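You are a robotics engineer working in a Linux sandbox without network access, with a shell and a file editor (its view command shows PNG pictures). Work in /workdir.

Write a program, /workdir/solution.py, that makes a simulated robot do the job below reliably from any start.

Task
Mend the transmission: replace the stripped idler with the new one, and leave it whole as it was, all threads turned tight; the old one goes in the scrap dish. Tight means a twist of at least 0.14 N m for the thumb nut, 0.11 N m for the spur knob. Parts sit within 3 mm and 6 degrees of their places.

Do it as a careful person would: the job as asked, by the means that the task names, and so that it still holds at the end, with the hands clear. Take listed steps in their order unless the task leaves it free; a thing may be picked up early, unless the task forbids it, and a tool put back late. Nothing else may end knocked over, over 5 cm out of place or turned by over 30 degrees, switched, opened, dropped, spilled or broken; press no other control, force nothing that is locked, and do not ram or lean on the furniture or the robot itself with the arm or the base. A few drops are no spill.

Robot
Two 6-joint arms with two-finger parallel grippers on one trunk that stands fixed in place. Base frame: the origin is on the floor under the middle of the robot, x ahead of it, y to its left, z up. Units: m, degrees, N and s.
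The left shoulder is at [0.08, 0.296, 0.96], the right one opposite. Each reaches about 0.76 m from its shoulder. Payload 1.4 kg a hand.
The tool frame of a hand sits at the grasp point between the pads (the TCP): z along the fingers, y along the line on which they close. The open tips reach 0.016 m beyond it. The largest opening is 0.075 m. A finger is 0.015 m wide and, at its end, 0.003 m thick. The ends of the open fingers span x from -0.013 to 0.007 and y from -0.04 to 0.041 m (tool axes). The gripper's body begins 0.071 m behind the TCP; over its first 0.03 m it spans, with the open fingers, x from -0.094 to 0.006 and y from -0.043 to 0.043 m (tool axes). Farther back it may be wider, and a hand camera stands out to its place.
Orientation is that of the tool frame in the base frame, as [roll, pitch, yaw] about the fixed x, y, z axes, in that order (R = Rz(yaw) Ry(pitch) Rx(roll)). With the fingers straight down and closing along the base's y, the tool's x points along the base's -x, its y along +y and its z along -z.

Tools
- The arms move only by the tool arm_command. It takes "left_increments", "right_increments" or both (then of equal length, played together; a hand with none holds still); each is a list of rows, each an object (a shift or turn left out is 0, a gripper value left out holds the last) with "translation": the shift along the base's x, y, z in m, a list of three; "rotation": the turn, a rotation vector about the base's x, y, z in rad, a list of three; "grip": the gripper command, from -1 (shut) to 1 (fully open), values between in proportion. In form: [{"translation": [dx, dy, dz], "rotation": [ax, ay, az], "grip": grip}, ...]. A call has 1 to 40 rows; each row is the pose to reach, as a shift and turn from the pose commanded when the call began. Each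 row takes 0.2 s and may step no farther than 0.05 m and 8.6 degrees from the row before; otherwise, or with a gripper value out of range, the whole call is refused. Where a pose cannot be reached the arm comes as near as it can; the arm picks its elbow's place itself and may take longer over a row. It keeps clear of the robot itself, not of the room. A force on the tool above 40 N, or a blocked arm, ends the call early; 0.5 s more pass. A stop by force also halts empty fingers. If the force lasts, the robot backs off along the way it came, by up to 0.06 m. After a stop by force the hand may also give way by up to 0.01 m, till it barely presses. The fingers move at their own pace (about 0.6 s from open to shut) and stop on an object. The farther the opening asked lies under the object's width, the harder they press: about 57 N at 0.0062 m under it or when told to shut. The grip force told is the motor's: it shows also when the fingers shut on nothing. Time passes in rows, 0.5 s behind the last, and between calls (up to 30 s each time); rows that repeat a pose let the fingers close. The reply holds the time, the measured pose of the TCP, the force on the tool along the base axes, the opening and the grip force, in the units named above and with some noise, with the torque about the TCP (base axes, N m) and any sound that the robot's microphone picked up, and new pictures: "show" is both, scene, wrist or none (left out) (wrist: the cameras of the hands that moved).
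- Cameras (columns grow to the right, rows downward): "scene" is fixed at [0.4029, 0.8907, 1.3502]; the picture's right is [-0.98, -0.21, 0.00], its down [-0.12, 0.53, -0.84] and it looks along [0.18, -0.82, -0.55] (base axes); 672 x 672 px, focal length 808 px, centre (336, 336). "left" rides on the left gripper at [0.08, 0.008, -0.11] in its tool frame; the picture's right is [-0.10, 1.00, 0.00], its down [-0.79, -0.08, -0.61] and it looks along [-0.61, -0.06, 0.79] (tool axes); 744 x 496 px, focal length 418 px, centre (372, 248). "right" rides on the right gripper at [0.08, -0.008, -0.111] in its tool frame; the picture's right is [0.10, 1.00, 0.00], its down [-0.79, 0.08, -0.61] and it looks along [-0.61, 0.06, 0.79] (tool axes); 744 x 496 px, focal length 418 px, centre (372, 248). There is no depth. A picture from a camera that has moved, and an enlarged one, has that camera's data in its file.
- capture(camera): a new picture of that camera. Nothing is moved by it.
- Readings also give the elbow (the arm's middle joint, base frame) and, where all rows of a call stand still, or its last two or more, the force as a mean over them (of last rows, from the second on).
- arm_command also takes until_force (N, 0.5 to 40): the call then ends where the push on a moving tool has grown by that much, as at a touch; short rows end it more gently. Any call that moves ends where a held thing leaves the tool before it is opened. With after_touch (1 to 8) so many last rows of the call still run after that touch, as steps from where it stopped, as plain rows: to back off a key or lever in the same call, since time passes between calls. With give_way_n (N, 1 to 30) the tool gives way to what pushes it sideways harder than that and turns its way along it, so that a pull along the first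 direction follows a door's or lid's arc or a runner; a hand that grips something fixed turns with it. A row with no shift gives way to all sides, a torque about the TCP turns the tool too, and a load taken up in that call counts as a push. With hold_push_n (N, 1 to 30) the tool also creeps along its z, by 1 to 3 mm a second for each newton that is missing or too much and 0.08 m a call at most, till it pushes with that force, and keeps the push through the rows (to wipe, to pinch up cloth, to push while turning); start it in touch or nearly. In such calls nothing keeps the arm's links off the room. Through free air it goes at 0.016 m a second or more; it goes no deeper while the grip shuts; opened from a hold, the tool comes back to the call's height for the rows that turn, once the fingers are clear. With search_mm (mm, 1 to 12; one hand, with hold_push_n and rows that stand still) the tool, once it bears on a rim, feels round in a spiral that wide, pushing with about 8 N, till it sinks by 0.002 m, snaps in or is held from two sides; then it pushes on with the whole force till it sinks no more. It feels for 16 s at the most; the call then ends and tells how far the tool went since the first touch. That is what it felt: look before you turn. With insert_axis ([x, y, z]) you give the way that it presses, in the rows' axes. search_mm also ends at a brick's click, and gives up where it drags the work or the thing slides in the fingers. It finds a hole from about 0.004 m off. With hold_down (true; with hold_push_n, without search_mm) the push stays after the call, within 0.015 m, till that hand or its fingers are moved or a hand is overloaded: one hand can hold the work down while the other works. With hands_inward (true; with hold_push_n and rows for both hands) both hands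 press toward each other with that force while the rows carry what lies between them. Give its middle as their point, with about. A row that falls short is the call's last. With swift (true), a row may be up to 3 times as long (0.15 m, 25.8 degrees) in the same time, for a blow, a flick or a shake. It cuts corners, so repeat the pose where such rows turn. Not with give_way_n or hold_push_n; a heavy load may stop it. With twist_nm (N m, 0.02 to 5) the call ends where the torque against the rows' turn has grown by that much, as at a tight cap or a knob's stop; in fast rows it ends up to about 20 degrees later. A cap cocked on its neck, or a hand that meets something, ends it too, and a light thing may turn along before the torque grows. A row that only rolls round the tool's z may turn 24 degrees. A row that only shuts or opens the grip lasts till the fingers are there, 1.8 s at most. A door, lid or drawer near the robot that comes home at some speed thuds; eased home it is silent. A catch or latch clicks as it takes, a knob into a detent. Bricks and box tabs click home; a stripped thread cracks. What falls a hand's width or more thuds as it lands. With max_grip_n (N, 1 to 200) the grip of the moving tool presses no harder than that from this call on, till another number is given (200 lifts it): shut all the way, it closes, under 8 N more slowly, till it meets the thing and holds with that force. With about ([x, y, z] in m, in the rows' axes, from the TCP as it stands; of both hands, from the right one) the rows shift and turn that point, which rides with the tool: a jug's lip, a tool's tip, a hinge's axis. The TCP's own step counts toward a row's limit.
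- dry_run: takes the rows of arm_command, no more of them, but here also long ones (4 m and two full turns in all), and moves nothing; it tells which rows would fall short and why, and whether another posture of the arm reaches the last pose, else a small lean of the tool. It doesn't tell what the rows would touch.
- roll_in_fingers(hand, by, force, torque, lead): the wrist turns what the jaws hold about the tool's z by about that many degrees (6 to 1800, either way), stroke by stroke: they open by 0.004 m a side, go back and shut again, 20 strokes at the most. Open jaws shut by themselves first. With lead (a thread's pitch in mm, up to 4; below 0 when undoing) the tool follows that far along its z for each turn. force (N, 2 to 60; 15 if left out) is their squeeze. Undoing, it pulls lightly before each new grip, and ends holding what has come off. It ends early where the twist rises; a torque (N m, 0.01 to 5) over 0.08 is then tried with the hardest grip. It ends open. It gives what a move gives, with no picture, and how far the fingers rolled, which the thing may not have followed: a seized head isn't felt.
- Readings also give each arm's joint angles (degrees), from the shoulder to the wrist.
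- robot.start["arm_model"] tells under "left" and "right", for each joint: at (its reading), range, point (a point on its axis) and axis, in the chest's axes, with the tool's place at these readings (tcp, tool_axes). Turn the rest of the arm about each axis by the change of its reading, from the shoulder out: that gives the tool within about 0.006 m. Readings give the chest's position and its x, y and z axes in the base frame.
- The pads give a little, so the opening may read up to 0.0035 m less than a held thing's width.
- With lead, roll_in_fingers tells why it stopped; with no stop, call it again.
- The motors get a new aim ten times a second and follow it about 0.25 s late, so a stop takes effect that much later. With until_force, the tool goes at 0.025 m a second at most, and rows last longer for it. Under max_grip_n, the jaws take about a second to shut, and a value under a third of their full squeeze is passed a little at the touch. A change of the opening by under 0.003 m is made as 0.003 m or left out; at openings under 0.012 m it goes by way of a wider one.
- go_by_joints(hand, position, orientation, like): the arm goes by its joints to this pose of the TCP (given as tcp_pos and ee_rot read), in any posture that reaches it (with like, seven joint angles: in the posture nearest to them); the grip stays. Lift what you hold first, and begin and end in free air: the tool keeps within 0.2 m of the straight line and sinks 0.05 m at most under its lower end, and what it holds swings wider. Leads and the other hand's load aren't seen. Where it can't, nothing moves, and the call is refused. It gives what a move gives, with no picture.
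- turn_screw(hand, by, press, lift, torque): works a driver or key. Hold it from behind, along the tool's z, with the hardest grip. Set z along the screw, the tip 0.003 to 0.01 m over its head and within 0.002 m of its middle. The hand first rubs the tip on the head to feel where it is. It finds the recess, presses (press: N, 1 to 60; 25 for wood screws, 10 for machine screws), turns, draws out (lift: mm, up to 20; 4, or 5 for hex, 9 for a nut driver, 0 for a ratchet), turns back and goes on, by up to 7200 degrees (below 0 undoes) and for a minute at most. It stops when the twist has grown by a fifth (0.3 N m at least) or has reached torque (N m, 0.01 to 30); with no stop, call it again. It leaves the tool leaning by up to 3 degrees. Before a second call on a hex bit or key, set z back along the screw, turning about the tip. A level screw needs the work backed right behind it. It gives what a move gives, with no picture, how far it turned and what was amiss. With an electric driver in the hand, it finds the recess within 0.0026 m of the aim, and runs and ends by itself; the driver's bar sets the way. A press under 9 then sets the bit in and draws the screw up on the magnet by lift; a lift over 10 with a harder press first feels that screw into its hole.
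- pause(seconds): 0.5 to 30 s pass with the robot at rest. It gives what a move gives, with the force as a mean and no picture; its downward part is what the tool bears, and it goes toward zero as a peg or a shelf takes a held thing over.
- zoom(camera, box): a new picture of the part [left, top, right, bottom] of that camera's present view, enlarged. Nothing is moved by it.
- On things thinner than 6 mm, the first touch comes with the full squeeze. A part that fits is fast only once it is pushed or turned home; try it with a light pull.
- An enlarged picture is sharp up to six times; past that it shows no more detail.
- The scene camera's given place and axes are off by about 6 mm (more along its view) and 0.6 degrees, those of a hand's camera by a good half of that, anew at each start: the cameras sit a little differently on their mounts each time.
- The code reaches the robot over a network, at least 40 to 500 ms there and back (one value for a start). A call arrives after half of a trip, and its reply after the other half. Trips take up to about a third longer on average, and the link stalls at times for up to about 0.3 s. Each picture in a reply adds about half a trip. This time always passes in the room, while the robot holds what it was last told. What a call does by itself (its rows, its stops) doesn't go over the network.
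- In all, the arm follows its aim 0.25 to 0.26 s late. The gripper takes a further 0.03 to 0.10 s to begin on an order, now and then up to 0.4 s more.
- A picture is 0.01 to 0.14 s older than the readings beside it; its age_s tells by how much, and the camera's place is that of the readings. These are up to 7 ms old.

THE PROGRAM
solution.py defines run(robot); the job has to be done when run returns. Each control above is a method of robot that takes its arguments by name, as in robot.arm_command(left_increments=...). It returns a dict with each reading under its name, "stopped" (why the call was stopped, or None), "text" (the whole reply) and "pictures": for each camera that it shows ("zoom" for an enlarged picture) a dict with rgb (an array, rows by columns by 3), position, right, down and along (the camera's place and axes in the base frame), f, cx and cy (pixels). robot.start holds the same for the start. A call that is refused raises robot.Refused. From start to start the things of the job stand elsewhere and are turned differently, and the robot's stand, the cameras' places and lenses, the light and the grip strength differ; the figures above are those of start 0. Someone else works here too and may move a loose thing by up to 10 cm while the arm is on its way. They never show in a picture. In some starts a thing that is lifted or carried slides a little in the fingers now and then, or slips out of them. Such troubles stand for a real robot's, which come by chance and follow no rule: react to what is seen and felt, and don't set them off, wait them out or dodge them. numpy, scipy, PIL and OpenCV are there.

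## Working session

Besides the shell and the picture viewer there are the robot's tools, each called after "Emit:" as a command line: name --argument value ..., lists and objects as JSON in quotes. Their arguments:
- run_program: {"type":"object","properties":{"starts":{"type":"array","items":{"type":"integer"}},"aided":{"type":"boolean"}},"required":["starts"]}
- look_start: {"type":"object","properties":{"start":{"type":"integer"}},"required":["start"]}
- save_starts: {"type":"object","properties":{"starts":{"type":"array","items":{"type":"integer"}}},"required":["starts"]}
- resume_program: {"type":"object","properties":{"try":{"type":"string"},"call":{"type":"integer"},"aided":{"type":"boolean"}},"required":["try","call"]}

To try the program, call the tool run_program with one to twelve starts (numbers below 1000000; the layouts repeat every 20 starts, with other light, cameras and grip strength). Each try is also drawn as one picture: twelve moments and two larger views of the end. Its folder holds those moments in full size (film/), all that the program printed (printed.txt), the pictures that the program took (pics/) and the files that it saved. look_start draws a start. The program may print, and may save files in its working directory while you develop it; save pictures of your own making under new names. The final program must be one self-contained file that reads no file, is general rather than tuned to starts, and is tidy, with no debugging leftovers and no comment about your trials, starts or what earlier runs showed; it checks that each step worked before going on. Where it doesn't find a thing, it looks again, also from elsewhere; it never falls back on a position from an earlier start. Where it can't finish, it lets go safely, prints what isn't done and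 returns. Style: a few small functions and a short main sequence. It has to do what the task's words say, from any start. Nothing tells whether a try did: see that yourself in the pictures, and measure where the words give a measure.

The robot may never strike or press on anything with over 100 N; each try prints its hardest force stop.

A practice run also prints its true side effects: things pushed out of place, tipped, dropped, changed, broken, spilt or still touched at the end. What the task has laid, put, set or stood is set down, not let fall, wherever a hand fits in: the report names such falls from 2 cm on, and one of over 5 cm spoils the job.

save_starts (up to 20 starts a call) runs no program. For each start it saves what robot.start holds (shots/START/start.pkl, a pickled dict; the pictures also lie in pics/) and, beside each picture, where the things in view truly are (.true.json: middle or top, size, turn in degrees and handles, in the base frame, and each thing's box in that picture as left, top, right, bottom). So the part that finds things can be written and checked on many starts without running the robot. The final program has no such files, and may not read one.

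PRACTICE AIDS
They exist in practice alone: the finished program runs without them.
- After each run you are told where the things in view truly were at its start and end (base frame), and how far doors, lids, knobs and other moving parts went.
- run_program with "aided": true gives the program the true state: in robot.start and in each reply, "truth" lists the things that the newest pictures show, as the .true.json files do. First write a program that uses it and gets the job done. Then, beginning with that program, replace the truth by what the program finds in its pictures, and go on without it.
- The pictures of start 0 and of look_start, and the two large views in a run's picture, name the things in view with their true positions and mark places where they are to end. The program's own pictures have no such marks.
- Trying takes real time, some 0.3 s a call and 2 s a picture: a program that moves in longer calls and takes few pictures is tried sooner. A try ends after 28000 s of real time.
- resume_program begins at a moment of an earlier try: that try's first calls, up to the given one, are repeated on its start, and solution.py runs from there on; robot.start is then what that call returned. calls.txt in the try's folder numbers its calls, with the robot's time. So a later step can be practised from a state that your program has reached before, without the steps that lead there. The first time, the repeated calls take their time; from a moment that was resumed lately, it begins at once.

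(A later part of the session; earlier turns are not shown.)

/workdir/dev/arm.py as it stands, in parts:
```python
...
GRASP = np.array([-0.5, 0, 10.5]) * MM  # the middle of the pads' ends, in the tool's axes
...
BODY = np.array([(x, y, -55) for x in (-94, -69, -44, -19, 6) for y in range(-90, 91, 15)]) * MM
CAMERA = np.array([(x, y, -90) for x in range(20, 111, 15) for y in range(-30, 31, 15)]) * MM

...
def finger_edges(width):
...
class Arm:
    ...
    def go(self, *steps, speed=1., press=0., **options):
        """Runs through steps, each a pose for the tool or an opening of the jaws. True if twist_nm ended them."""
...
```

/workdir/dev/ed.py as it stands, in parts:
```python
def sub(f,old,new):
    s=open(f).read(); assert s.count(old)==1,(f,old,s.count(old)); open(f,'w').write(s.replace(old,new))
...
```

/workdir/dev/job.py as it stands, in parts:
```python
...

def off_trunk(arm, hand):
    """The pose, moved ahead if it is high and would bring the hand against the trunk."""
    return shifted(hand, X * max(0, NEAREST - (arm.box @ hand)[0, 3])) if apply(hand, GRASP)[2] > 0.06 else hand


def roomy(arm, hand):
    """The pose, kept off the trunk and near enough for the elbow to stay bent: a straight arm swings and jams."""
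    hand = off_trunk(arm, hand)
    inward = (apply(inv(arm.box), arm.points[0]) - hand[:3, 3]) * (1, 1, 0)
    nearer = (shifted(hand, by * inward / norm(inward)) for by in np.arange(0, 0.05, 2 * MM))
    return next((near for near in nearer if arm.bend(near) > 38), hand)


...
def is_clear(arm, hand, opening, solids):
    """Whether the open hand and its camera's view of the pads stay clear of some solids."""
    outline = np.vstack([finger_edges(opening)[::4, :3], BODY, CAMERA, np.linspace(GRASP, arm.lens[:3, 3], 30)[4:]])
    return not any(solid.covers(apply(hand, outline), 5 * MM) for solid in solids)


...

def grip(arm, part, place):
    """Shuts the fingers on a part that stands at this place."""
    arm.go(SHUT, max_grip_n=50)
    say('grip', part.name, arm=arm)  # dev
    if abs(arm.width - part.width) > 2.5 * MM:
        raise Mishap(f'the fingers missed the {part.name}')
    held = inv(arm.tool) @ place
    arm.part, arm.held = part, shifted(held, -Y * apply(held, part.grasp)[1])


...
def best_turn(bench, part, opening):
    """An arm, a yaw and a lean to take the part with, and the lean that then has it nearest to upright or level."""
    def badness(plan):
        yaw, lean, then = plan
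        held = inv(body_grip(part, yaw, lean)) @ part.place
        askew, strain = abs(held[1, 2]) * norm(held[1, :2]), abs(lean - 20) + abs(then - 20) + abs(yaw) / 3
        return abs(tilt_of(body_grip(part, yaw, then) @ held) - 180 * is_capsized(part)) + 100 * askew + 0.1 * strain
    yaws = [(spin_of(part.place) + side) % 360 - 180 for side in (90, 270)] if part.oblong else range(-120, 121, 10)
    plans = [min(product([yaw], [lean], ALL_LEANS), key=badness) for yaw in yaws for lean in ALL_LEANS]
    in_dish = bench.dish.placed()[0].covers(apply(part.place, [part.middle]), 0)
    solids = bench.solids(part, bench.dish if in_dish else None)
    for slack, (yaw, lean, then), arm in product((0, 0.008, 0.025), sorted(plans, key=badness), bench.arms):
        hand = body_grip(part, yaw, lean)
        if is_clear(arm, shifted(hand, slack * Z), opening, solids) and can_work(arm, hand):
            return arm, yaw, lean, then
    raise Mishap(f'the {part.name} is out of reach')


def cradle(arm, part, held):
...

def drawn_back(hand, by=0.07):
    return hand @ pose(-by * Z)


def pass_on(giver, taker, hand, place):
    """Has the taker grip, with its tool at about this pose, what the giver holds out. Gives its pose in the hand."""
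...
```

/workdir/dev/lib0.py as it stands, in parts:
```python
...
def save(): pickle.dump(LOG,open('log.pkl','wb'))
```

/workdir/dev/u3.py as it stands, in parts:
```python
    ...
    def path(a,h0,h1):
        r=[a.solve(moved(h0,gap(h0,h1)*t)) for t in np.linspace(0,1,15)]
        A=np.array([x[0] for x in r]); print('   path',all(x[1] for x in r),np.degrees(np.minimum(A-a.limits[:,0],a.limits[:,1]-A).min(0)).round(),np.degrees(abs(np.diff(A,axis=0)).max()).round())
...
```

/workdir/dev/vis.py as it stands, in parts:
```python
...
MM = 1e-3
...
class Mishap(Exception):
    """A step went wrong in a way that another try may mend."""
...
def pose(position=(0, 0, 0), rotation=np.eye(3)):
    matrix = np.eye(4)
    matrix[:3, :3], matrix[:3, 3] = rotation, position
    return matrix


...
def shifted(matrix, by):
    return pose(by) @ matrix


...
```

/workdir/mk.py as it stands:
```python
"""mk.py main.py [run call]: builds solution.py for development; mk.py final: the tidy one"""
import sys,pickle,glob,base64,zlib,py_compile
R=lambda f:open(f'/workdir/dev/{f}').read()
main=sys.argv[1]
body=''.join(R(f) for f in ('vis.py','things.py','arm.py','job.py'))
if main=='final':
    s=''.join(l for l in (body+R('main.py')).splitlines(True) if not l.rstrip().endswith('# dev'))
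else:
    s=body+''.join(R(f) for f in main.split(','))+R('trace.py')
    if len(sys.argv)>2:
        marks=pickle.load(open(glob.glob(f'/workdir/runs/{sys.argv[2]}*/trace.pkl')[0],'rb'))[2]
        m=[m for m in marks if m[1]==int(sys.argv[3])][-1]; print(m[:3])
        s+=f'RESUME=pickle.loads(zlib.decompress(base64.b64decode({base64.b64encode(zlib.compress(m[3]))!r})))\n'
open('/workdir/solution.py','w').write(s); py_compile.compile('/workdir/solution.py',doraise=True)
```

```bash
cd /workdir; cat dev/main.py dev/x29.py dev/things.py; ls runs | tail -5
```

```text
# ---------------------------------------------------------------- the job

def recover(bench):
    """Lifts the hand clear after a mishap. A loose part that it still holds stays in it."""
    arm, part = bench.active, bench.active.part
    if part and not part.fitted and arm.is_empty():
        part.place, part.dropped, arm.part = levelled(arm.load), True, None
    if not arm.part or part.fitted:
        arm.part = None
        arm.go(np.clip(arm.width + 0.012, 0.02, OPEN))
    if arm.bend(arm.aim) > 60 and not arm.could_run(raised(arm.aim)):  # the trunk is in the way
        arm.go(shifted(raised(arm.aim), 0.04 * X), speed=0.15)
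    lift(arm)
    arm.anchor()


def attempt(bench, step, *things, tries=7):
    """Runs a step, anew after each mishap, and tells whether it worked."""
    for again in range(tries):
        try:
            if again:
                recover(bench)
                checkpoint(bench, 'recovered')  # dev
            step(bench, *things)
            return True
        except Exception as mishap:  # a refused call, or a picture that makes no sense, is a mishap too
            print(f'Trouble: {mishap}')
            if not isinstance(mishap, Mishap): import sys, traceback; traceback.print_exc(file=sys.stdout); print('Error!', repr(mishap))  # dev
            say('MISHAP', mishap, arm=bench.active)  # dev
            bench.active.look()  # dev
            bench.active.robot.capture(camera='scene')  # dev
            truths('')  # dev
    return False


def withdraw(bench):
    """Sets down what is still held, and takes the hands clear."""
    arm = bench.active
    if arm.part and not attempt(bench, park, arm.part, [(arm, arm.lean)], tries=2):
        lower(arm, levelled(arm.load), spin_of(arm.aim))
        release(arm)
    rest(arm)


def plan(bench):
    knob, spur, left_nut, right_nut, cover, old, new = bench.parts
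    return [('find the gearbox', find_gearbox), ('look over the table', survey),
            *((f'find the {thing.name}', search, thing) for thing in (new, bench.dish)),
            *((f'take off the {part.name}', lay_aside, part) for part in (knob, spur, left_nut, right_nut, cover)),
            (f'scrap the {old.name}', scrap, old),
            *((f'fit the {part.name}', refit, part) for part in (new, cover, left_nut, right_nut, spur, knob))]


def run(robot):
    bench = Bench(robot)
    steps = plan(bench)
    for done, (_, step, *things) in enumerate(steps):
        if skip(bench, done): continue  # dev
        if not attempt(bench, step, *things):
            print('Not done:', ', '.join(name for name, *_ in steps[done:]))
            print('FAILED at step', done)  # dev
            attempt(bench, recover, tries=1)
            break
    attempt(bench, withdraw)


def displace(bench, part, x, y, end_spin):
    old = part.place
    arm = fetch(bench, part, fitters(bench, part))
    at = lambda x, y: pose(apply(inv(arm.box), (x, y, TABLE)) * (1, 1, 0))
    yaw = spin_of(next(stances(bench, [(arm, arm.lean)], part, at(0.33, 0.37)[:3, 3]))[2])
    hover(bench, arm, at(0.33, 0.37), yaw)
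    set_down(arm, at(0.33, 0.37), yaw)
    assert any(stances(bench, [(bench.left, -35)], part, part.place[:3, 3], grip_yaws(part)))
    arm = fetch(bench, part, [(bench.left, -35)])
    travel(arm, shifted(carrying(arm, at(x, y), end_spin), 0.06 * Z))
    set_down(arm, at(x, y), end_spin)
    lift(arm)
    arm.look()
    truths(part.name)
    part.place = old
    travel(arm, hand_at(np.array([0, 0, 0.13]), -20, 20))


def askew(bench, part, by):
    global grip_yaws
    usual = grip_yaws
    grip_yaws = lambda part: [yaw + by for yaw in usual(part)]
    try:
        pick(bench, part, fitters(bench, part))
    finally:
        grip_yaws = usual
    park(bench, part, fitters(bench, part))


def plan(bench, _plan=plan):
    knob, spur, left_nut, right_nut = bench.parts[:4]
    p = _plan(bench)
    return [*p[:14], p[13], *(('a', askew, spur, by) for by in (15, -24, 30)), ('d', displace, spur, 0.175, 0.157, 0), p[14], ('d', displace, knob, 0.17, 0.12, 0), p[15]]


# ---------------------------------------------------------------- the things

SHAFT = [disc(0, 30, radius, 24, top, SHINY, sides=12, sharp=False) for radius, top in ((7.5, 49), (5.5, 59), (3, 73))]
BASE = [block(0, -2, 45.7, 103.7, 0, 7.5, GREY, WOOD), block(0, -5, 39.5, 26.6, 9, 15.8, RED),
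        block(0, -5, 27.2, 52.7, 9.3, 24.5, BLACK, radius=6.5), block(0, 0, 9.7, 79.6, 9.3, 24.5, BLACK),
        *(mark(35 * a, 93 * b - 2, 1.5, 10.8, HOLE, sides=12) for a, b in SIGNS),
        *(disc(0, y, 3, 24, 56, SHINY, sides=12, sharp=False) for y in (70, -70)), *SHAFT,
        disc(0, -29, 23, 22, 32.2, BRASS, sides=16, sharp=False),
        disc(0, -29, 10, 32, 41.2, BRASS, sides=12, sharp=False)]
HEXAGON = [mark(0, 0, 9.4, 13.97), mark(0, 0, 6.08, 14, sides=6)]


class Thing:
    """A shape about the middle of its foot, and the pose in which it was last seen or left."""
    oblong, fitted, dropped, place = False, False, False, None

    def __init__(self, name):
        self.name, self.corners = name, np.vstack([solid.corners() for solid in self.solids])
        self.radius, self.height = norm(self.corners[:, :2], axis=1).max(), self.corners[:, 2].max()

    def placed(self):
        return [solid.placed(self.place) for solid in self.solids]


class Dish(Thing):
    colour, oblong, solids = RED, True, [block(0, 0, 45, 60, 0, 25, RED, radius=8)]


class Part(Thing):
    """A part of the transmission.

    detail: its shape from close by; likeness: the share of these edges that has to show;
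    period: the turn after which it fits again; tilts: the slants at which it can lie after a fall;
    grasp: the pads' place above its foot; width, opening: of the jaws, shut on it and open about it;
    post: the height at which its foot meets what it slides onto; rock: how far it is turned to and fro on the way;
    yaws: the hand's yaws that have room at its seat; twist: what it is tightened with (N m), if it has a thread.
    """
    likeness, teeth, period, twist, rock, yaws, tilts = 0.5, 0, 0, 0, 7, range(-90, 46, 15), (90,)

    def __init__(self, name, y, z, fitted=True, angle=0):
        super().__init__(name)
        self.seat = pose(np.array([0, y, z]) * MM) @ spin(angle)
        self.fitted, self.place = fitted, self.seat if fitted else None
        body = self.solids[0].corners()
        self.middle, self.girth = body.mean(0), np.ptp(body[:, 0])


class Knob(Part):
    colour, twist, post, grasp, width, opening = RED, 0.22, 73 * MM, 8 * MM * Z, 22.6 * MM, 37 * MM
    solids = [disc(0, 0, 11.6, 0, 12.3, RED), disc(0, 0, 8.4, 12.3, 14, RED), mark(0, 0, 2.7, -0.1, HOLE)]
    detail = [mark(0, 0, 11.3, 12.5), mark(0, 0, 8.4, 14)]


class Spur(Part):
    colour, teeth, post, grasp, width, opening = BLUE, 45, 59 * MM, 13 * MM * Z, 17.3 * MM, 32 * MM
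    period, yaws, tilts = 60, (-60,), ()
    solids = [disc(0, 0, 22.5, 0, 6, BLUE), disc(0, 0, 10, 6, 14, BLUE)]
    detail = [*gear(45, 6, BLUE), disc(0, 0, 10, 6, 13.5, BLUE, sharp=False), HEXAGON[0]]


class Nut(Part):
    colour, twist, post, grasp, width, opening = WHITE, 0.2, 56 * MM, 10.5 * MM * Z, 18.7 * MM, 33 * MM
    likeness, tilts = 0.65, (90, 50)
    solids = [disc(0, 0, 9.4, 4.3, 14.9, WHITE, WOOD), disc(0, 0, 6.6, 0, 4.3, WOOD),
              *(mark(0, 0, 3.25, z, HOLE) for z in (-0.1, 15))]
    detail = [mark(0, 0, 9.25, 14.97), mark(0, 0, 3.25, 15)]
    face = np.array([mark(0, 0, radius, 15).corners() for radius in np.arange(4.4, 8.3, 0.3)])


class Cover(Part):
    colour, post, grasp, width, opening = BLACK, 56 * MM, 13 * MM * Z, 54.6 * MM, 69 * MM
    oblong, period, rock, yaws, tilts = True, 360, 2, (-90,), ()
    solids = detail = [block(0, -5, 27.2, 52.7, 0.5, 20.1, BLACK, radius=6.5),
                       block(0, 63.6, 9.7, 16, 0.5, 21, BLACK), block(0, -68.6, 9.7, 11, 0.5, 21, BLACK)]
    inside = np.array([(x, y, 20) for x in (-20, 20) for y in range(-45, 36, 4)]) * MM
    ears = np.array([(x, y, 21) for x in (-5, 0, 5) for y in (52, 56, 60, 64, -61, -64)]) * MM


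class Idler(Part):
    teeth, post, grasp, width, opening = 28, 39 * MM, 17.5 * MM * Z, 14 * MM, 22 * MM
    period, rock, yaws, tilts = 360 / 28, 4, (-87,), (90, 125)

    def __init__(self, name, colour, fitted, likeness):
        self.colour, self.likeness = colour, likeness
        self.solids = [disc(0, 0, 14.2, 0, 10, colour), disc(0, 0, 7.5, 10, 18.9, colour),
                       *(mark(0, 0, 3.1, z, HOLE) for z in (-0.1, 19))]
        self.detail = [*gear(28, 10, colour), disc(0, 0, 7.5, 10, 18.4, colour, sharp=False),
                       mark(0, 0, 5.54, 18.97), mark(0, 0, 3.1, 19)]
        super().__init__(name, 7, 22.2, fitted, self.period / 2)


def make_parts():
    return [Knob('spur knob', 30, 63), Spur('spur gear', 30, 49), Nut('left thumb nut', 70, 46),
            Nut('right thumb nut', -70, 46), Cover('cover', 0, 25),
            Idler('stripped idler', BRASS, True, 0.35), Idler('new idler', WHITE, False, 0.5)]
094_start207
095_start207
096_start207
097_start207
098_start207
```

```bash
cd /workdir; ls runs/098_start207; grep -n -B6 -A6 'MISHAP' runs/098_start207/log.txt | cut -c1-260 | tail -90; sed -n 1,3p runs/098_start207/calls.txt; grep -nE '^(85[5-9]|86[0-9]|87[0-2])\b' runs/098_start207/calls.txt | cut -c1-400
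```

```text
calls.txt
film
film.png
log.txt
pics
printed.txt
solution.py
trace.pkl
29-[854] #11 n48 f1214 share 0.66 d [-5.4  1.4  2.8] [ 0.4  0.8 -0.1]
30-[854] #12 n2 f1214 share 0.81 d [ 0. -0.  0.] [ 0.1  0.1 -0.3]
31-[854] seen spur gear [ -5.5   1.4   2.8   0.3   0.8 -13. ] err [-5.1  0.9  2.8] yaw -28.0 tilt 0
32-[863] grip spur gear | l t1568 pads [-192.6    8.1   20.1] lag [-4.5  0.1  3.5] 2.4 F [ 0.6 -0.8  0.7] Tz -0.01 w 18.7 sq 53.8
33-[864] text: left hand out of reach, approached as far as the arm can: row 1 (row 1: the arm would meet the robot's body; short by 0.004 m and 0.0 degrees)
34-Trouble: the left arm fell short
35:[864] MISHAP the left arm fell short | l t1569 pads [-188.4    6.    40.4] lag [0. 0. 0.] 0.0 F [ 0.1 -0.6 -1.5] Tz 0.02 w 18.7 sq 53.7
36-   truth top gear [ 0. 30. 40.] -90.0 0; transmission cover [ 0.  0. 35.] -90.0 0; spur gear [-184.    3.   28.] -28.0 2; thumb nut [ 0. 70. 53.] -51.0 0; thumb nut [  0. -70.  53.] -175.0 0; spur knob [-105.   50.    7.] 168.0 0; stripped idler [ 104. -201
37-[868] text: left hand out of reach, approached as far as the arm can: row 3 (row 3: the arm would meet the robot's body; short by 0.003 m and 0.0 degrees)
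38-Trouble: the left arm fell short
39:[868] MISHAP the left arm fell short | l t1571 pads [-184.     5.2   53. ] lag [0. 0. 0.] 0.0 F [-0.7 -0.4 -1.8] Tz 0.00 w 18.7 sq 53.8
40-   truth top gear [ 0. 30. 40.] -90.0 0; transmission cover [ 0.  0. 35.] -90.0 0; spur gear [-180.    2.   40.] -28.0 1; thumb nut [ 0. 70. 53.] -51.0 0; thumb nut [  0. -70.  53.] -175.0 0; spur knob [-105.   50.    7.] 168.0 0; stripped idler [ 104. -201
41-[874] == recovered
42-[876] #13 n48 f1212 share 0.92 d [-0.7 -0.2 -0.4] [-1.5  1.5 -0.3]
43-[876] #14 n2 f1212 share 0.58 d [ 0. -0.  0.] [0.  0.  0.1]
44-[876] in hand spur gear 0.0 [-1.  -0.8 -0.5 -1.6  1.6 -7.6] err [-2.5 -0.1  0.5] yaw 45.0 tilt 1
45-[877] #15 n30 f418 share 0.98 d [-3.3 -0.1  0.8] [ 0.   0.6 -0. ]
--
109-[1004] #38 n3 f418 share 0.00 d [ 0. -0.  0.] [0. 0. 0.]
110-[1006] #39 n32 f418 share 0.93 d [-0.7 -0.8 -1.2] [-0.1  0.3  0.2]
111-[1006] #40 n3 f418 share 0.89 d [-1.   1.5  0.1] [-0.   0.1 -0. ]
112-[1007] #41 n2 f2501 share 0.96 d [ 0.5 -0.4  1.3] [ 0.1 -0.2  0.1]
113-[1007] found spur knob [-178.8  -32.1    0. ] 30.5 0.0 err [ 0.2 -0.1 -0. ] yaw 135.0 tilt 0
114-Trouble: the spur knob is out of reach
115:[1051] MISHAP the spur knob is out of reach | r t1743 pads [-108.6  -78.6  173. ] lag [ 0.1  1.2 -0.6] -0.2 F [-2.  -2.  -0.3] Tz -0.05 w 37.1 sq 0.0
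116-   truth transmission cover [ 0.  0. 35.] -90.0 0; spur gear [ 0. 30. 56.] -88.0 0; thumb nut [ 0. 70. 53.] -51.0 0; thumb nut [  0. -70.  53.] -175.0 0; spur knob [-179.  -32.    7.] 135.0 0; stripped idler [ 104. -201.   13.] -34.0 0; scrap dish [ 102. -
117-[1057] == recovered
118-Trouble: the spur knob is out of reach
119:[1101] MISHAP the spur knob is out of reach | r t1759 pads [-108.9  -80.   172. ] lag [-0.2 -0.3 -1.6] -0.3 F [1.3 2.2 0.8] Tz -0.03 w 49.3 sq 0.0
120-   truth transmission cover [ 0.  0. 35.] -90.0 0; spur gear [ 0. 30. 56.] -88.0 0; thumb nut [ 0. 70. 53.] -51.0 0; thumb nut [  0. -70.  53.] -175.0 0; spur knob [-179.  -32.    7.] 135.0 0; stripped idler [ 104. -201.   13.] -34.0 0; scrap dish [ 102. -
121-[1107] == recovered
122-Trouble: the spur knob is out of reach
123:[1151] MISHAP the spur knob is out of reach | r t1773 pads [-109.4  -80.   171.9] lag [-0.7 -0.3 -1.6] -0.2 F [ 0.   0.5 -0.5] Tz 0.01 w 61.2 sq 0.0
124-   truth transmission cover [ 0.  0. 35.] -90.0 0; spur gear [ 0. 30. 56.] -88.0 0; thumb nut [ 0. 70. 53.] -51.0 0; thumb nut [  0. -70.  53.] -175.0 0; spur knob [-179.  -32.    7.] 135.0 0; stripped idler [ 104. -201.   13.] -34.0 0; scrap dish [ 102. -
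125-[1157] == recovered
126-Trouble: the spur knob is out of reach
127:[1201] MISHAP the spur knob is out of reach | r t1788 pads [-109.2  -79.6  172. ] lag [-0.4  0.1 -1.6] -0.2 F [ 1.2  1.3 -0.4] Tz 0.00 w 73.1 sq 0.0
128-   truth transmission cover [ 0.  0. 35.] -90.0 0; spur gear [ 0. 30. 56.] -88.0 0; thumb nut [ 0. 70. 53.] -51.0 0; thumb nut [  0. -70.  53.] -175.0 0; spur knob [-179.  -32.    7.] 135.0 0; stripped idler [ 104. -201.   13.] -34.0 0; scrap dish [ 102. -
129-[1207] == recovered
130-Trouble: the spur knob is out of reach
131:[1251] MISHAP the spur knob is out of reach | r t1802 pads [-109.1  -79.7  172. ] lag [-0.4 -0.1 -1.6] -0.2 F [-0.2  1.5  0.6] Tz -0.04 w 73.1 sq 0.1
132-   truth transmission cover [ 0.  0. 35.] -90.0 0; spur gear [ 0. 30. 56.] -88.0 0; thumb nut [ 0. 70. 53.] -51.0 0; thumb nut [  0. -70.  53.] -175.0 0; spur knob [-179.  -32.    7.] 135.0 0; stripped idler [ 104. -201.   13.] -34.0 0; scrap dish [ 102. -
133-[1257] == recovered
134-Trouble: the spur knob is out of reach
135:[1301] MISHAP the spur knob is out of reach | r t1816 pads [-109.1  -79.9  172. ] lag [-0.4 -0.3 -1.6] -0.2 F [0.9 1.8 0.3] Tz -0.01 w 73.1 sq 0.1
136-   truth transmission cover [ 0.  0. 35.] -90.0 0; spur gear [ 0. 30. 56.] -88.0 0; thumb nut [ 0. 70. 53.] -51.0 0; thumb nut [  0. -70.  53.] -175.0 0; spur knob [-179.  -32.    7.] 135.0 0; stripped idler [ 104. -201.   13.] -34.0 0; scrap dish [ 102. -
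137-[1307] == recovered
138-Trouble: the spur knob is out of reach
139:[1351] MISHAP the spur knob is out of reach | r t1830 pads [-109.2  -80.1  172.1] lag [-0.4 -0.4 -1.5] -0.2 F [-1.4  0.   1. ] Tz 0.00 w 73.1 sq 0.0
140-   truth transmission cover [ 0.  0. 35.] -90.0 0; spur gear [ 0. 30. 56.] -88.0 0; thumb nut [ 0. 70. 53.] -51.0 0; thumb nut [  0. -70.  53.] -175.0 0; spur knob [-179.  -32.    7.] 135.0 0; stripped idler [ 104. -201.   13.] -34.0 0; scrap dish [ 102. -
141-Not done: fit the spur knob
142-FAILED at step 21
1 3.6 s arm_command
2 5.5 s arm_command
3 5.7 s capture
855:855 1560.3 s arm_command
856:856 1561.2 s arm_command
857:857 1562.0 s arm_command
858:858 1563.3 s arm_command
859:859 1564.1 s arm_command
860:860 1565.0 s arm_command
861:861 1566.0 s arm_command
862:862 1566.9 s arm_command
863:863 1568.0 s arm_command
864:864 1568.8 s arm_command
865:865 1569.0 s capture
866:866 1569.3 s capture
867:867 1569.5 s dry_run
868:868 1570.8 s arm_command
869:869 1570.9 s capture
870:870 1571.2 s capture
871:871 1571.4 s dry_run
872:872 1574.3 s arm_command
```

```bash
cd /workdir; cat dev/ed.py; cat > /tmp/e.py <<'EOF'
import sys; sys.path.insert(0, 'dev')
from ed import *
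sub(J, """    grip(arm, part, place)
    arm.go(roomy(arm, shifted(arm.aim, 0.03 * Z)))
""", """    grip(arm, part, place)
    arm.go(roomy(arm, drawn_back(arm.aim, 0.035) if arm.lean < 0 else shifted(arm.aim, 0.03 * Z)))
""")
sub(J, """def drawn_back(hand, by=0.07):
    return hand @ pose(-by * Z)


""", "")
sub(J, """def off_trunk(arm, hand):""", """def drawn_back(hand, by=0.07):
    return hand @ pose(-by * Z)


def off_trunk(arm, hand):""")
sub(J, """            return arm, yaw, lean, then
    raise Mishap(f'the {part.name} is out of reach')
""", """            return arm, yaw, lean, then
    bench.left.caution = bench.right.caution = 0.  # the next attempt may go to the very edge of reach
    raise Mishap(f'the {part.name} is out of reach')
""")
EOF
python3 /tmp/e.py; python3 mk.py main.py,x29.py 097_start207 774; grep -n '== ' runs/097_start207/log.txt | head -20
```

```text
def sub(f,old,new):
    s=open(f).read(); assert s.count(old)==1,(f,old,s.count(old)); open(f,'w').write(s.replace(old,new))
def between(f,a,b,new):
    s=open(f).read(); i=s.index(a); j=s.index(b,i); open(f,'w').write(s[:i]+new+s[j:])
A,J,T,V,M='dev/arm.py','dev/job.py','dev/things.py','dev/vis.py','dev/main0.py'
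('step 18', 774, 18)
1:[684] == step 15
14:[710] == step 16
27:[743] == step 17
39:[774] == step 18
45:[792] == holding spur gear
55:[820] == holding spur gear
58:[834] == step 19
75:[901] == recovered
79:[942] == recovered
83:[983] == recovered
87:[1024] == recovered
91:[1065] == recovered
95:[1106] == recovered
```

Emit:
resume_program --try "097_start207" --call 774 --aided true

```text
start 207: the program ran to its end; ended at 1754 s after 376 calls; force stops 0; side effects: none; picture: runs/099_start207/film.png
truly, at the start (base frame, m): idler middle [0.324, -0.003, 0.749], turned 34.0 degrees; transmission cover middle [0.36, 0.152, 0.775], turned -90.0 degrees; spur gear middle [0.36, 0.182, 0.796], turned -90.0 degrees; thumb nut middle [0.36, 0.222, 0.793], turned -90.0 degrees; thumb nut middle [0.36, 0.082, 0.793], turned -90.0 degrees; spur knob middle [0.36, 0.182, 0.81], turned -90.0 degrees; gear scrap top [0.462, -0.045, 0.744], turned -99.0 degrees; scrap dish middle [0.462, -0.045, 0.752], turned -99.0 degrees; leaflet middle [0.639, 0.171, 0.873], turned -87.0 degrees
truly, at the end (base frame, m): top gear middle [0.36, 0.182, 0.78], turned -90.0 degrees; transmission cover middle [0.36, 0.152, 0.775], turned -90.0 degrees; spur gear middle [0.178, 0.158, 0.747], turned -28.0 degrees; thumb nut middle [0.36, 0.222, 0.793], turned -51.0 degrees; thumb nut middle [0.36, 0.082, 0.793], turned -175.0 degrees; spur knob middle [0.255, 0.202, 0.747], turned 168.0 degrees; stripped idler middle [0.464, -0.049, 0.753], turned -34.0 degrees; gear scrap top [0.462, -0.045, 0.744], turned -99.0 degrees
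N
[1141] text: hardest press of base, trunk or arm so far: 34 N
[1142] text: the left forearm leant on something, up to 12 N
[1142] text: hardest press of base, trunk or arm so far: 34 N
[1142] MISHAP the fingers missed the spur gear 
FAILED at step 19
[1145] text: the left forearm leant on something, up to 12 N
[1145] text: hardest press of base, trunk or arm so far: 34 N
[1147] text: left hand out of reach, approached as far as the arm can: row 6 (row 6: the arm would m
[1147] text: the left forearm leant on something, up to 12 N
[1147] text: hardest press of base, trunk or arm so far: 34 N
[1147] MISHAP the left arm fell short 
[1150] text: hardest press of base, trunk or arm so far: 34 N
```

```bash
cd /workdir; grep -vE '^\[[0-9]+\] #' runs/099_start207/log.txt | cut -c1-230 | awk '!s[substr($0,index($0,"]"))]++' | head -70; diff <(sed -n '/^def plan(bench, _plan/,$p' runs/098_start207/solution.py) <(sed -n '/^def plan(bench, _plan/,$p' solution.py); head -c 600 runs/098_start207/log.txt
```

```text
[774] == step 18
[774] pick spur gear left 20 -101.4
[776] seen spur gear [-1.7 -1.4 -0.2 -0.1  0.  -0.2] err [ 0.  -0.3 -0.2] yaw -10.0 tilt 0
[793] grip spur gear | l t1490 pads [-108.1  -14.6   15. ] lag [ 2.3 -7.8  2.9] 4.7 F [ 0.4 -0.8  3.2] Tz -0.02 w 16.3 sq 53.9
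[794] == holding spur gear
[796] in hand spur gear 0.0 [-1.3 -0.3 -0.4 -0.2  0.1 -1.6] err [ 1.5  4.  -1.8] yaw 109.0 tilt 1
[805] down spur gear [-26.  219.5  -0.7] [14.8  9.9  7.4  1.9 -0.9 -1.3 -1.8] | l t1505 pads [-24.1 220.   14.9] lag [-0.2 -2.4  3.1] 4.8 F [ 0.5 -0.4  2.3] Tz -0.02 w 16.3 sq 54.0
[807] pick spur gear left -35 138.2
[809] seen spur gear [-3.6  2.5 -0.8  0.2 -0.  -0.2] err [-2.6  2.  -0.8] yaw 110.0 tilt 0
[819] grip spur gear | l t1523 pads [-27.6 223.9  16.2] lag [ 1.1 -3.2  3.6] 2.8 F [0.  0.2 0. ] Tz 0.00 w 16.3 sq 53.9
[829] down spur gear [-182.2    8.4    3. ] [13.8  9.6  5.8  2.3  2.1  2.   1.9] | l t1537 pads [-181.9    7.2   19.9] lag [-4.   0.   3.9] 2.6 F [ 1.6 -0.3 -0.6] Tz 0.01 w 16.3 sq 54.0
   truth spur gear [-182.    6.    7.] -28.0 0;
[834] == step 19
[839] found spur gear [-181.6    5.4    0. ] 78.6 0.0 err [ 0.4 -0.6 -0. ] yaw -28.0 tilt 0
[862] pick spur gear left -40 -0.0
[864] seen spur gear [ -5.6   1.1   3.    0.7   1.  -13. ] err [-5.   0.4  3. ] yaw -28.0 tilt 0
[865] text: the left forearm leant on something, up to 8 N
[866] text: the left forearm leant on something, up to 12 N
[867] text: the left forearm leant on something, up to 15 N
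[868] text: the left forearm leant on something, up to 19 N
[869] text: the left forearm leant on something, up to 25 N
[870] text: the left forearm leant on something, up to 27 N
[871] text: the left forearm leant on something, up to 34 N
[871] text: hardest press of base, trunk or arm so far: 34 N
[873] grip spur gear | l t1572 pads [-191.6   -1.8   28.7] lag [-0.2 -2.1  3.7] 2.7 F [0.7 0.  0.8] Tz -0.01 w 0.0 sq 39.1
Trouble: the fingers missed the spur gear
[873] MISHAP the fingers missed the spur gear | l t1572 pads [-191.6   -1.8   28.7] lag [-0.2 -2.1  3.7] 2.7 F [0.7 0.  0.8] Tz -0.01 w 0.0 sq 39.1
   truth top gear [ 0. 30. 40.] -90.0 0; transmission cover [ 0.  0. 35.] -90.0 0; spur gear [-182.    6.    7.] -28.0 0; thumb nut [ 0. 70. 53.] -51.0 0; thumb nut [  0. -70.  53.] -175.0 0; spur knob [-105.   50.    7.] 168.0 0;
[880] == recovered
[905] seen spur gear [ -5.3   0.6   3.1  -0.    0.9 -12.9] err [-4.8 -0.   3.1] yaw -28.0 tilt 0
[906] text: the left forearm leant on something, up to 5 N
[907] text: the left forearm leant on something, up to 4 N
[908] text: the left forearm leant on something, up to 7 N
[910] text: the left forearm leant on something, up to 10 N
[911] text: the left forearm leant on something, up to 11 N
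[914] text: the left forearm leant on something, up to 16 N
[916] text: the left forearm leant on something, up to 31 N
[918] grip spur gear | l t1602 pads [-184.7    6.1   33.4] lag [12.9  1.3  9.9] 2.7 F [3.4 4.  4.3] Tz 0.00 w 0.0 sq 41.8
[918] MISHAP the fingers missed the spur gear | l t1602 pads [-184.7    6.1   33.4] lag [12.9  1.3  9.9] 2.7 F [3.4 4.  4.3] Tz 0.00 w 0.0 sq 41.8
[950] seen spur gear [ -5.3   0.9   2.9  -0.1   0.8 -12.9] err [-4.8  0.3  2.9] yaw -28.0 tilt 0
[953] text: the left forearm leant on something, up to 6 N
[956] text: the left forearm leant on something, up to 14 N
[961] text: the left forearm leant on something, up to 30 N
[963] grip spur gear | l t1631 pads [-184.5    5.8   30.1] lag [11.7 -1.5  8.5] 2.3 F [2.3 2.7 4.6] Tz 0.02 w 0.0 sq 41.6
[963] MISHAP the fingers missed the spur gear | l t1631 pads [-184.5    5.8   30.1] lag [11.7 -1.5  8.5] 2.3 F [2.3 2.7 4.6] Tz 0.02 w 0.0 sq 41.6
[995] seen spur gear [ -5.4   0.6   3.   -0.1   0.9 -12.8] err [-4.8 -0.1  3. ] yaw -28.0 tilt 0
[999] text: the left forearm leant on something, up to 9 N
[1000] text: the left forearm leant on something, up to 13 N
[1004] text: the left forearm leant on something, up to 33 N
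[1006] grip spur gear | l t1658 pads [-187.5    1.5   29.2] lag [ 2.7 -0.2  4.6] 0.6 F [0.  0.6 1.5] Tz 0.02 w 0.0 sq 41.5
[1006] MISHAP the fingers missed the spur gear | l t1658 pads [-187.5    1.5   29.2] lag [ 2.7 -0.2  4.6] 0.6 F [0.  0.6 1.5] Tz 0.02 w 0.0 sq 41.5
[1038] seen spur gear [ -5.2   0.6   3.1  -0.2   1.  -12.8] err [-4.7 -0.   3.1] yaw -28.0 tilt 0
[1052] grip spur gear | l t1688 pads [-188.9    1.3   31.6] lag [10.9 -3.6  6.8] 0.6 F [2.4 0.7 3.5] Tz 0.05 w 0.0 sq 41.9
[1052] MISHAP the fingers missed the spur gear | l t1688 pads [-188.9    1.3   31.6] lag [10.9 -3.6  6.8] 0.6 F [2.4 0.7 3.5] Tz 0.05 w 0.0 sq 41.9
[1084] seen spur gear [ -5.2   1.1   3.   -0.2   0.7 -12.9] err [-4.7  0.5  3. ] yaw -28.0 tilt 0
[1094] text: the left forearm leant on something, up to 28 N
[1097] grip spur gear | l t1718 pads [-185.7    6.8   32.6] lag [6.7 2.7 8.7] 2.1 F [2.9 4.  2.2] Tz 0.02 w 0.0 sq 41.4
[1097] MISHAP the fingers missed the spur gear | l t1718 pads [-185.7    6.8   32.6] lag [6.7 2.7 8.7] 2.1 F [2.9 4.  2.2] Tz 0.02 w 0.0 sq 41.4
[1129] seen spur gear [ -5.6   0.7   3.1  -0.1   1.  -12.8] err [-5.   0.1  3.1] yaw -28.0 tilt 0
[1139] text: the left forearm leant on something, up to 24 N
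[1142] grip spur gear | l t1747 pads [-184.1    5.3   30.1] lag [17.8 -2.6  6.1] 2.3 F [3.5 3.7 4.2] Tz -0.01 w 0.0 sq 41.2
[1142] MISHAP the fingers missed the spur gear | l t1747 pads [-184.1    5.3   30.1] lag [17.8 -2.6  6.1] 2.3 F [3.5 3.7 4.2] Tz -0.01 w 0.0 sq 41.2
Not done: fit the spur gear, d, fit the spur knob
FAILED at step 19
[1147] text: left hand out of reach, approached as far as the arm can: row 6 (row 6: the arm would meet the robot's body; short by 0.007 m and 0.0 degrees)
Trouble: the left arm fell short
[1147] MISHAP the left arm fell short | l t1750 pads [-190.7    9.    47. ] lag [0. 0. 0.] -0.0 F [ 0.3  0.7 -0.8] Tz 0.02 w 20.1 sq 0.1
[774] == step 18
[774] pick spur gear left 20 -101.4
[776] #0 n48 f1096 share 0.91 d [-2.1 -1.5 -0.3] [-0.1  0.1 -0.4]
[776] #1 n2 f1096 share 0.83 d [ 0. -0.  0.] [-0.2  0.2  0.1]
[776] seen spur gear [-2.1 -1.5 -0.3 -0.1  0.1 -0.3] err [-0.4 -0.5 -0.3] yaw -10.0 tilt 0
[792] grip spur gear | l t1489 pads [-107.1  -14.5   15.5] lag [ 2.2 -5.8  3.4] 4.8 F [0.9 0.  3. ] Tz -0.03 w 16.3 sq 54.1
[793] == holding spur gear
[795] #2 n48 f1180 share 0.92 d [-1.4 -0.4  0.7] [0.2 0.4 0.5]
[795] #3 n2 f1180 share 0.97 d [ 0. -0.  0.] [ 0.  -0.4  0.3]
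[795] in hand spur gear 0.0 [-1.6 -0.3  0.2  0.2  0.
```

```bash
cd /workdir; ls runs/099_start207/pics | grep scene | head; ls runs/099_start207/pics | sed -n 1,40p | tr '\n' ' '
```

```text
1034_scene.json
1034_scene.png
1077_scene.json
1077_scene.png
1123_scene.json
1123_scene.png
1168_scene.json
1168_scene.png
1213_scene.json
1213_scene.png
1019_zoom.json 1019_zoom.png 1033_left.json 1033_left.png 1034_scene.json 1034_scene.png 1064_zoom.json 1064_zoom.png 1076_left.json 1076_left.png 1077_scene.json 1077_scene.png 1107_zoom.json 1107_zoom.png 1122_left.json 1122_left.png 1123_scene.json 1123_scene.png 1153_zoom.json 1153_zoom.png 1167_left.json 1167_left.png 1168_scene.json 1168_scene.png 1198_zoom.json 1198_zoom.png 1212_left.json 1212_left.png 1213_scene.json 1213_scene.png 1217_left.json 1217_left.png 1218_scene.json 1218_scene.png 844_zoom.json 844_zoom.png 864_zoom.json 864_zoom.png 865_left.json 865_left.png 
```

```bash
cd /workdir; ls runs/099_start207/pics | sort -n | tr '\n' ' '; python3 - <<'EOF'
from PIL import Image
import glob,os
fs=sorted(glob.glob('runs/099_start207/pics/*_scene.png'),key=lambda f:int(os.path.basename(f).split('_')[0]))
print(fs)
im=Image.open(fs[0]).resize((1100,1100),Image.LANCZOS); im.save('sheet.png')
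EOF
```

```text
844_zoom.json 844_zoom.png 864_zoom.json 864_zoom.png 865_left.json 865_left.png 877_zoom.json 877_zoom.png 901_left.json 901_left.png 905_zoom.json 905_zoom.png 907_left.json 907_left.png 908_zoom.json 908_zoom.png 933_zoom.json 933_zoom.png 943_left.json 943_left.png 944_scene.json 944_scene.png 974_zoom.json 974_zoom.png 988_left.json 988_left.png 989_scene.json 989_scene.png 1019_zoom.json 1019_zoom.png 1033_left.json 1033_left.png 1034_scene.json 1034_scene.png 1064_zoom.json 1064_zoom.png 1076_left.json 1076_left.png 1077_scene.json 1077_scene.png 1107_zoom.json 1107_zoom.png 1122_left.json 1122_left.png 1123_scene.json 1123_scene.png 1153_zoom.json 1153_zoom.png 1167_left.json 1167_left.png 1168_scene.json 1168_scene.png 1198_zoom.json 1198_zoom.png 1212_left.json 1212_left.png 1213_scene.json 1213_scene.png 1217_left.json 1217_left.png 1218_scene.json 1218_scene.png ['runs/099_start207/pics/944_scene.png', 'runs/099_start207/pics/989_scene.png', 'runs/099_start207/pics/1034_scene.png', 'runs/099_start207/pics/1077_scene.png', 'runs/099_start207/pics/1123_scene.png', 'runs/099_start207/pics/1168_scene.png', 'runs/099_start207/pics/1213_scene.png', 'runs/099_start207/pics/1218_scene.png']
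```

View /workdir/sheet.png

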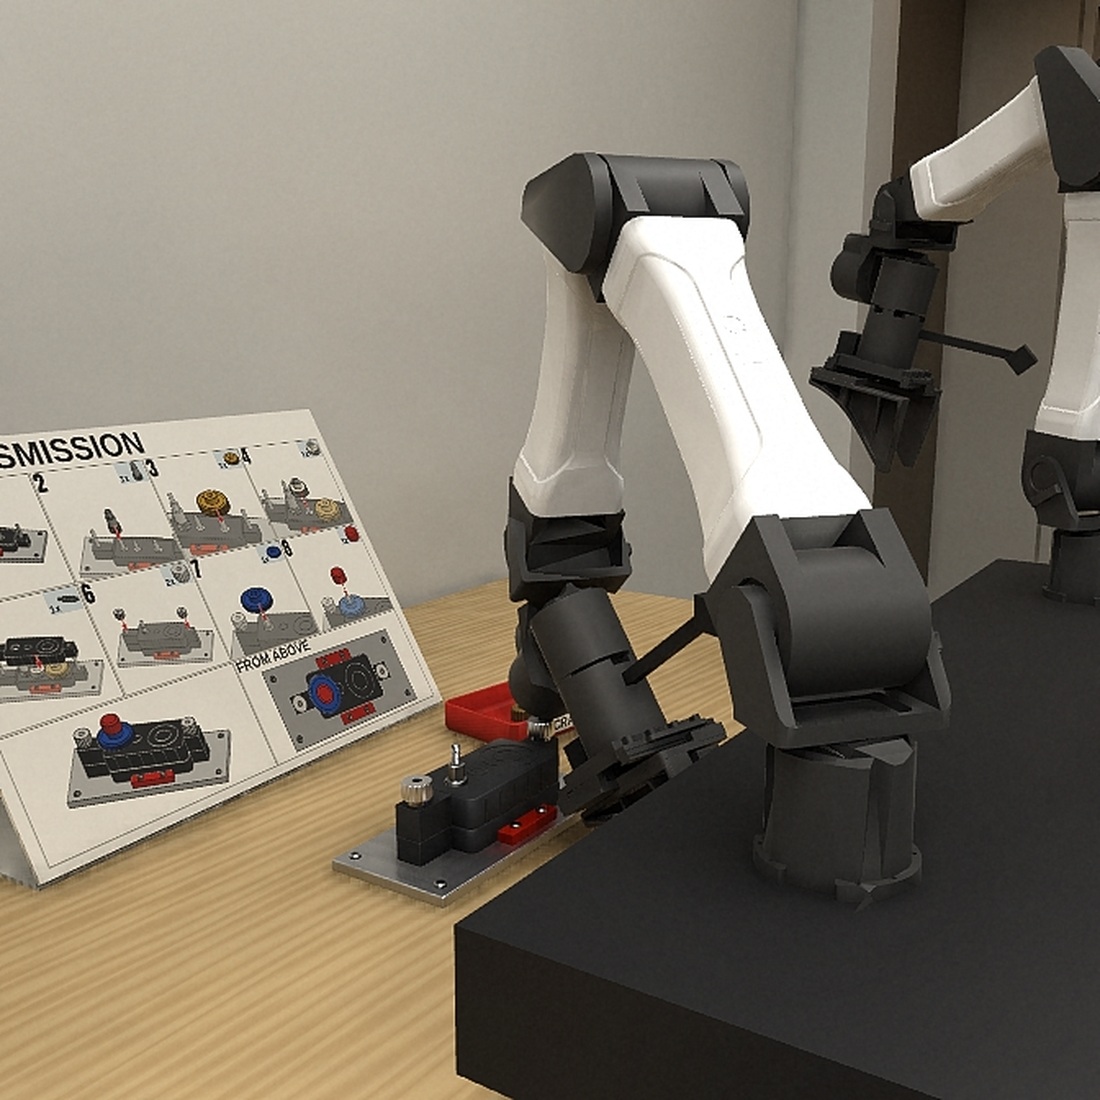

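```bash
cd /workdir; for d in runs/08[89]_* runs/09*_*; do echo "== $d"; grep -E 'leant|pick .* -[0-9]+ -?[0-9.]+$|turn over|MISHAP|FAILED|Not done' $d/log.txt 2>/dev/null | cut -c1-110 | awk '{k=$0; sub(/^\[[0-9]+\] /,"",k); sub(/, up to.*/,"",k); sub(/\|.*/,"",k); if(k!=p) print; p=k}' | head -12; done; grep -l leant runs/*/printed.txt runs/*/log.txt runs/*/calls.txt 2>/dev/null
```

```text
== runs/088_start200
== runs/088_start207
[101] MISHAP the left arm stopped in row 2 (left hand): the force on the tool passed its limit at 40 N (the re
== runs/089_start207
== runs/090_start200
== runs/091_start200
[540] MISHAP the cover does not go home | l t1018 pads [-0.1 -1.3 65.7] lag [ 4.3 -2.5  0.7] -0.3 F [-7.6 -0.6
[585] MISHAP? not made out in hand cover
[594] MISHAP the cover did not come to rest where it should | l t1077 pads [-49.5 263.4  32.4] lag [9.9 3.2 4.
[601] MISHAP? not made out in hand cover
[613] MISHAP the cover did not come to rest where it should | l t1096 pads [-110.3 -149.3   30.1] lag [ 9.1 -4
[620] MISHAP? not made out in hand cover
[626] MISHAP the cover did not come to rest where it should | l t1109 pads [-110.7 -151.3   29.6] lag [ 8.8 -6
[633] MISHAP? not made out in hand cover
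[639] MISHAP the cover did not come to rest where it should | l t1122 pads [-111.9 -151.3   29.8] lag [ 7.6 -6
[646] MISHAP? not made out in hand cover
[652] MISHAP the cover did not come to rest where it should | l t1136 pads [-111.3 -151.6   29.8] lag [ 8.2 -6
[659] MISHAP? not made out in hand cover
== runs/092_start200
[693] MISHAP the cover does not go home | l t1170 pads [-0.1 -0.6 41.7] lag [ 2.8 -8.5  1.1] -0.7 F [ 3.7 -0.1
[883] MISHAP the left arm stopped in row 1 (left hand): the held thing left the tool; the commanded pose is no
[1545] MISHAP the cover does not go home | l t2169 pads [-0.  -0.  42.6] lag [ 5.  -6.7  1.2] -0.6 F [-8.9 -0.
== runs/093_start207
[518] pick right thumb nut left -40 30.0
[523] pick right thumb nut left -40 45.0
[563] pick right thumb nut left -35 -0.0
[828] MISHAP the spur gear could not be picked up | l t1528 pads [-105.4   -8.8   39. ] lag [-0.4  2.  -2.7] 0
Not done: d, fit the spur gear, d, fit the spur knob
FAILED at step 15
== runs/094_start207
[699] MISHAP the left arm fell short | l t1392 pads [-74.6 227.4  46.5] lag [0. 0. 0.] -0.0 F [-1.  -0.9  1.1]
Not done: d, fit the spur gear, d, fit the spur knob
FAILED at step 15
== runs/095_start207
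[708] pick spur gear left -35 78.7
[732] text: the left forearm leant on something, up to 5 N
[751] pick spur gear left -35 -1.3
[763] MISHAP the left arm fell short | l t1465 pads [-179.7    4.1   53.7] lag [0. 0. 0.] 0.0 F [ 1.9 -2.6 -1.
[833] pick spur knob left -35 60.0
[847] text: the left forearm leant on something, up to 8 N
[902] MISHAP the spur knob is out of reach | l t1580 pads [-98.3  55.8 184.5] lag [ 4.  -1.3  0.3] -0.3 F [-1.
Not done: fit the spur knob
FAILED at step 18
== runs/096_start207
== runs/097_start207
[805] pick spur gear left -35 139.4
[855] pick spur gear left -40 -15.0
[895] MISHAP the spur gear is out of reach | l t1565 pads [-93.4   4.2 178.9] lag [-2.5 -2.9 -0.7] 3.2 F [-0.5
Not done: fit the spur gear, d, fit the spur knob
FAILED at step 19
== runs/098_start207
[806] pick spur gear left -35 137.9
[852] pick spur gear left -40 -15.0
[864] MISHAP the left arm fell short | l t1569 pads [-188.4    6.    40.4] lag [0. 0. 0.] 0.0 F [ 0.1 -0.6 -1.
[978] pick spur knob left -35 60.0
[993] text: the left forearm leant on something, up to 6 N
[1051] MISHAP the spur knob is out of reach | r t1743 pads [-108.6  -78.6  173. ] lag [ 0.1  1.2 -0.6] -0.2 F 
Not done: fit the spur knob
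FAILED at step 21
== runs/099_start207
[807] pick spur gear left -35 138.2
[862] pick spur gear left -40 -0.0
[865] text: the left forearm leant on something, up to 8 N
[873] MISHAP the fingers missed the spur gear | l t1572 pads [-191.6   -1.8   28.7] lag [-0.2 -2.1  3.7] 2.7 F
[903] pick spur gear left -40 -0.0
[906] text: the left forearm leant on something, up to 5 N
[918] MISHAP the fingers missed the spur gear | l t1602 pads [-184.7    6.1   33.4] lag [12.9  1.3  9.9] 2.7 F
[921] text: the left forearm leant on something, up to 12 N
[948] pick spur gear left -40 -0.0
[951] text: the left forearm leant on something, up to 5 N
[963] MISHAP the fingers missed the spur gear | l t1631 pads [-184.5    5.8   30.1] lag [11.7 -1.5  8.5] 2.3 F
[966] text: the left forearm leant on something, up to 12 N
runs/022_start1/printed.txt
runs/095_start207/printed.txt
runs/098_start207/printed.txt
runs/099_start207/printed.txt
runs/022_start1/log.txt
runs/095_start207/log.txt
runs/098_start207/log.txt
runs/099_start207/log.txt
```

```bash
cd /workdir; cat > /tmp/e.py <<'EOF'
import sys; sys.path.insert(0, 'dev')
from ed import *
sub(A, """CAMERA = np.array(""", """WRIST = np.array(list(product((-130, -115, -100), range(-80, 81, 10), (-105, -120, -135, -150)))) * MM  # with a margin
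CAMERA = np.array(""")
sub(J, """    outline = np.vstack([finger_edges(opening)[::4, :3], BODY, CAMERA, np.linspace(GRASP, arm.lens[:3, 3], 30)[4:]])
""", """    view = np.linspace(GRASP, arm.lens[:3, 3], 30)[4:]
    outline = np.vstack([finger_edges(opening)[::4, :3], BODY, WRIST, CAMERA, view])
""")
EOF
python3 /tmp/e.py; sed -i 's/(bench, part, \[(bench.left, -35)\])/(bench, part, [(bench.left, -35)])/' dev/x29.py; python3 mk.py main.py,x29.py 099_start207 834
```

```text
('step 19', 834, 19)
```

Emit:
resume_program --try "099_start207" --call 834 --aided true

```text
start 207: the program ran to its end; ended at 1665 s after 335 calls; force stops 0; side effects: none; picture: runs/100_start207/film.png
truly, at the start (base frame, m): idler middle [0.324, -0.003, 0.749], turned 34.0 degrees; transmission cover middle [0.36, 0.152, 0.775], turned -90.0 degrees; spur gear middle [0.36, 0.182, 0.796], turned -90.0 degrees; thumb nut middle [0.36, 0.222, 0.793], turned -90.0 degrees; thumb nut middle [0.36, 0.082, 0.793], turned -90.0 degrees; spur knob middle [0.36, 0.182, 0.81], turned -90.0 degrees; gear scrap top [0.462, -0.045, 0.744], turned -99.0 degrees; scrap dish middle [0.462, -0.045, 0.752], turned -99.0 degrees; leaflet middle [0.639, 0.171, 0.873], turned -87.0 degrees
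truly, at the end (base frame, m): top gear middle [0.36, 0.182, 0.78], turned -90.0 degrees; transmission cover middle [0.36, 0.152, 0.775], turned -90.0 degrees; spur gear middle [0.177, 0.158, 0.747], turned -27.0 degrees; thumb nut middle [0.36, 0.222, 0.793], turned -51.0 degrees; thumb nut middle [0.36, 0.082, 0.793], turned -175.0 degrees; spur knob middle [0.255, 0.202, 0.747], turned 168.0 degrees; stripped idler middle [0.464, -0.049, 0.753], turned -34.0 degrees; gear scrap top [0.462, -0.045, 0.744], turned -99.0 degrees
[880] MISHAP the spur gear is out of reach 
[927] MISHAP the spur gear is out of reach 
[974] MISHAP the spur gear is out of reach 
[1021] MISHAP the spur gear is out of reach 
[1068] MISHAP the spur gear is out of reach 
[1115] MISHAP the spur gear is out of reach 
[1162] MISHAP the spur gear is out of reach 
FAILED at step 19
```

```bash
cd /workdir; sed -i "s/displace, spur, 0.175, 0.157, 0/displace, spur, 0.18, 0.02, -15/; s/displace, knob, 0.17, 0.12, 0/displace, knob, 0.178, 0.0, -15/" dev/x29.py; tail -2 dev/x29.py; python3 mk.py main.py,x29.py 097_start207 774
```

```text
    p = _plan(bench)
    return [*p[:14], p[13], *(('a', askew, spur, by) for by in (15, -24, 30)), ('d', displace, spur, 0.18, 0.02, -15), p[14], ('d', displace, knob, 0.178, 0.0, -15), p[15]]
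('step 18', 774, 18)
```

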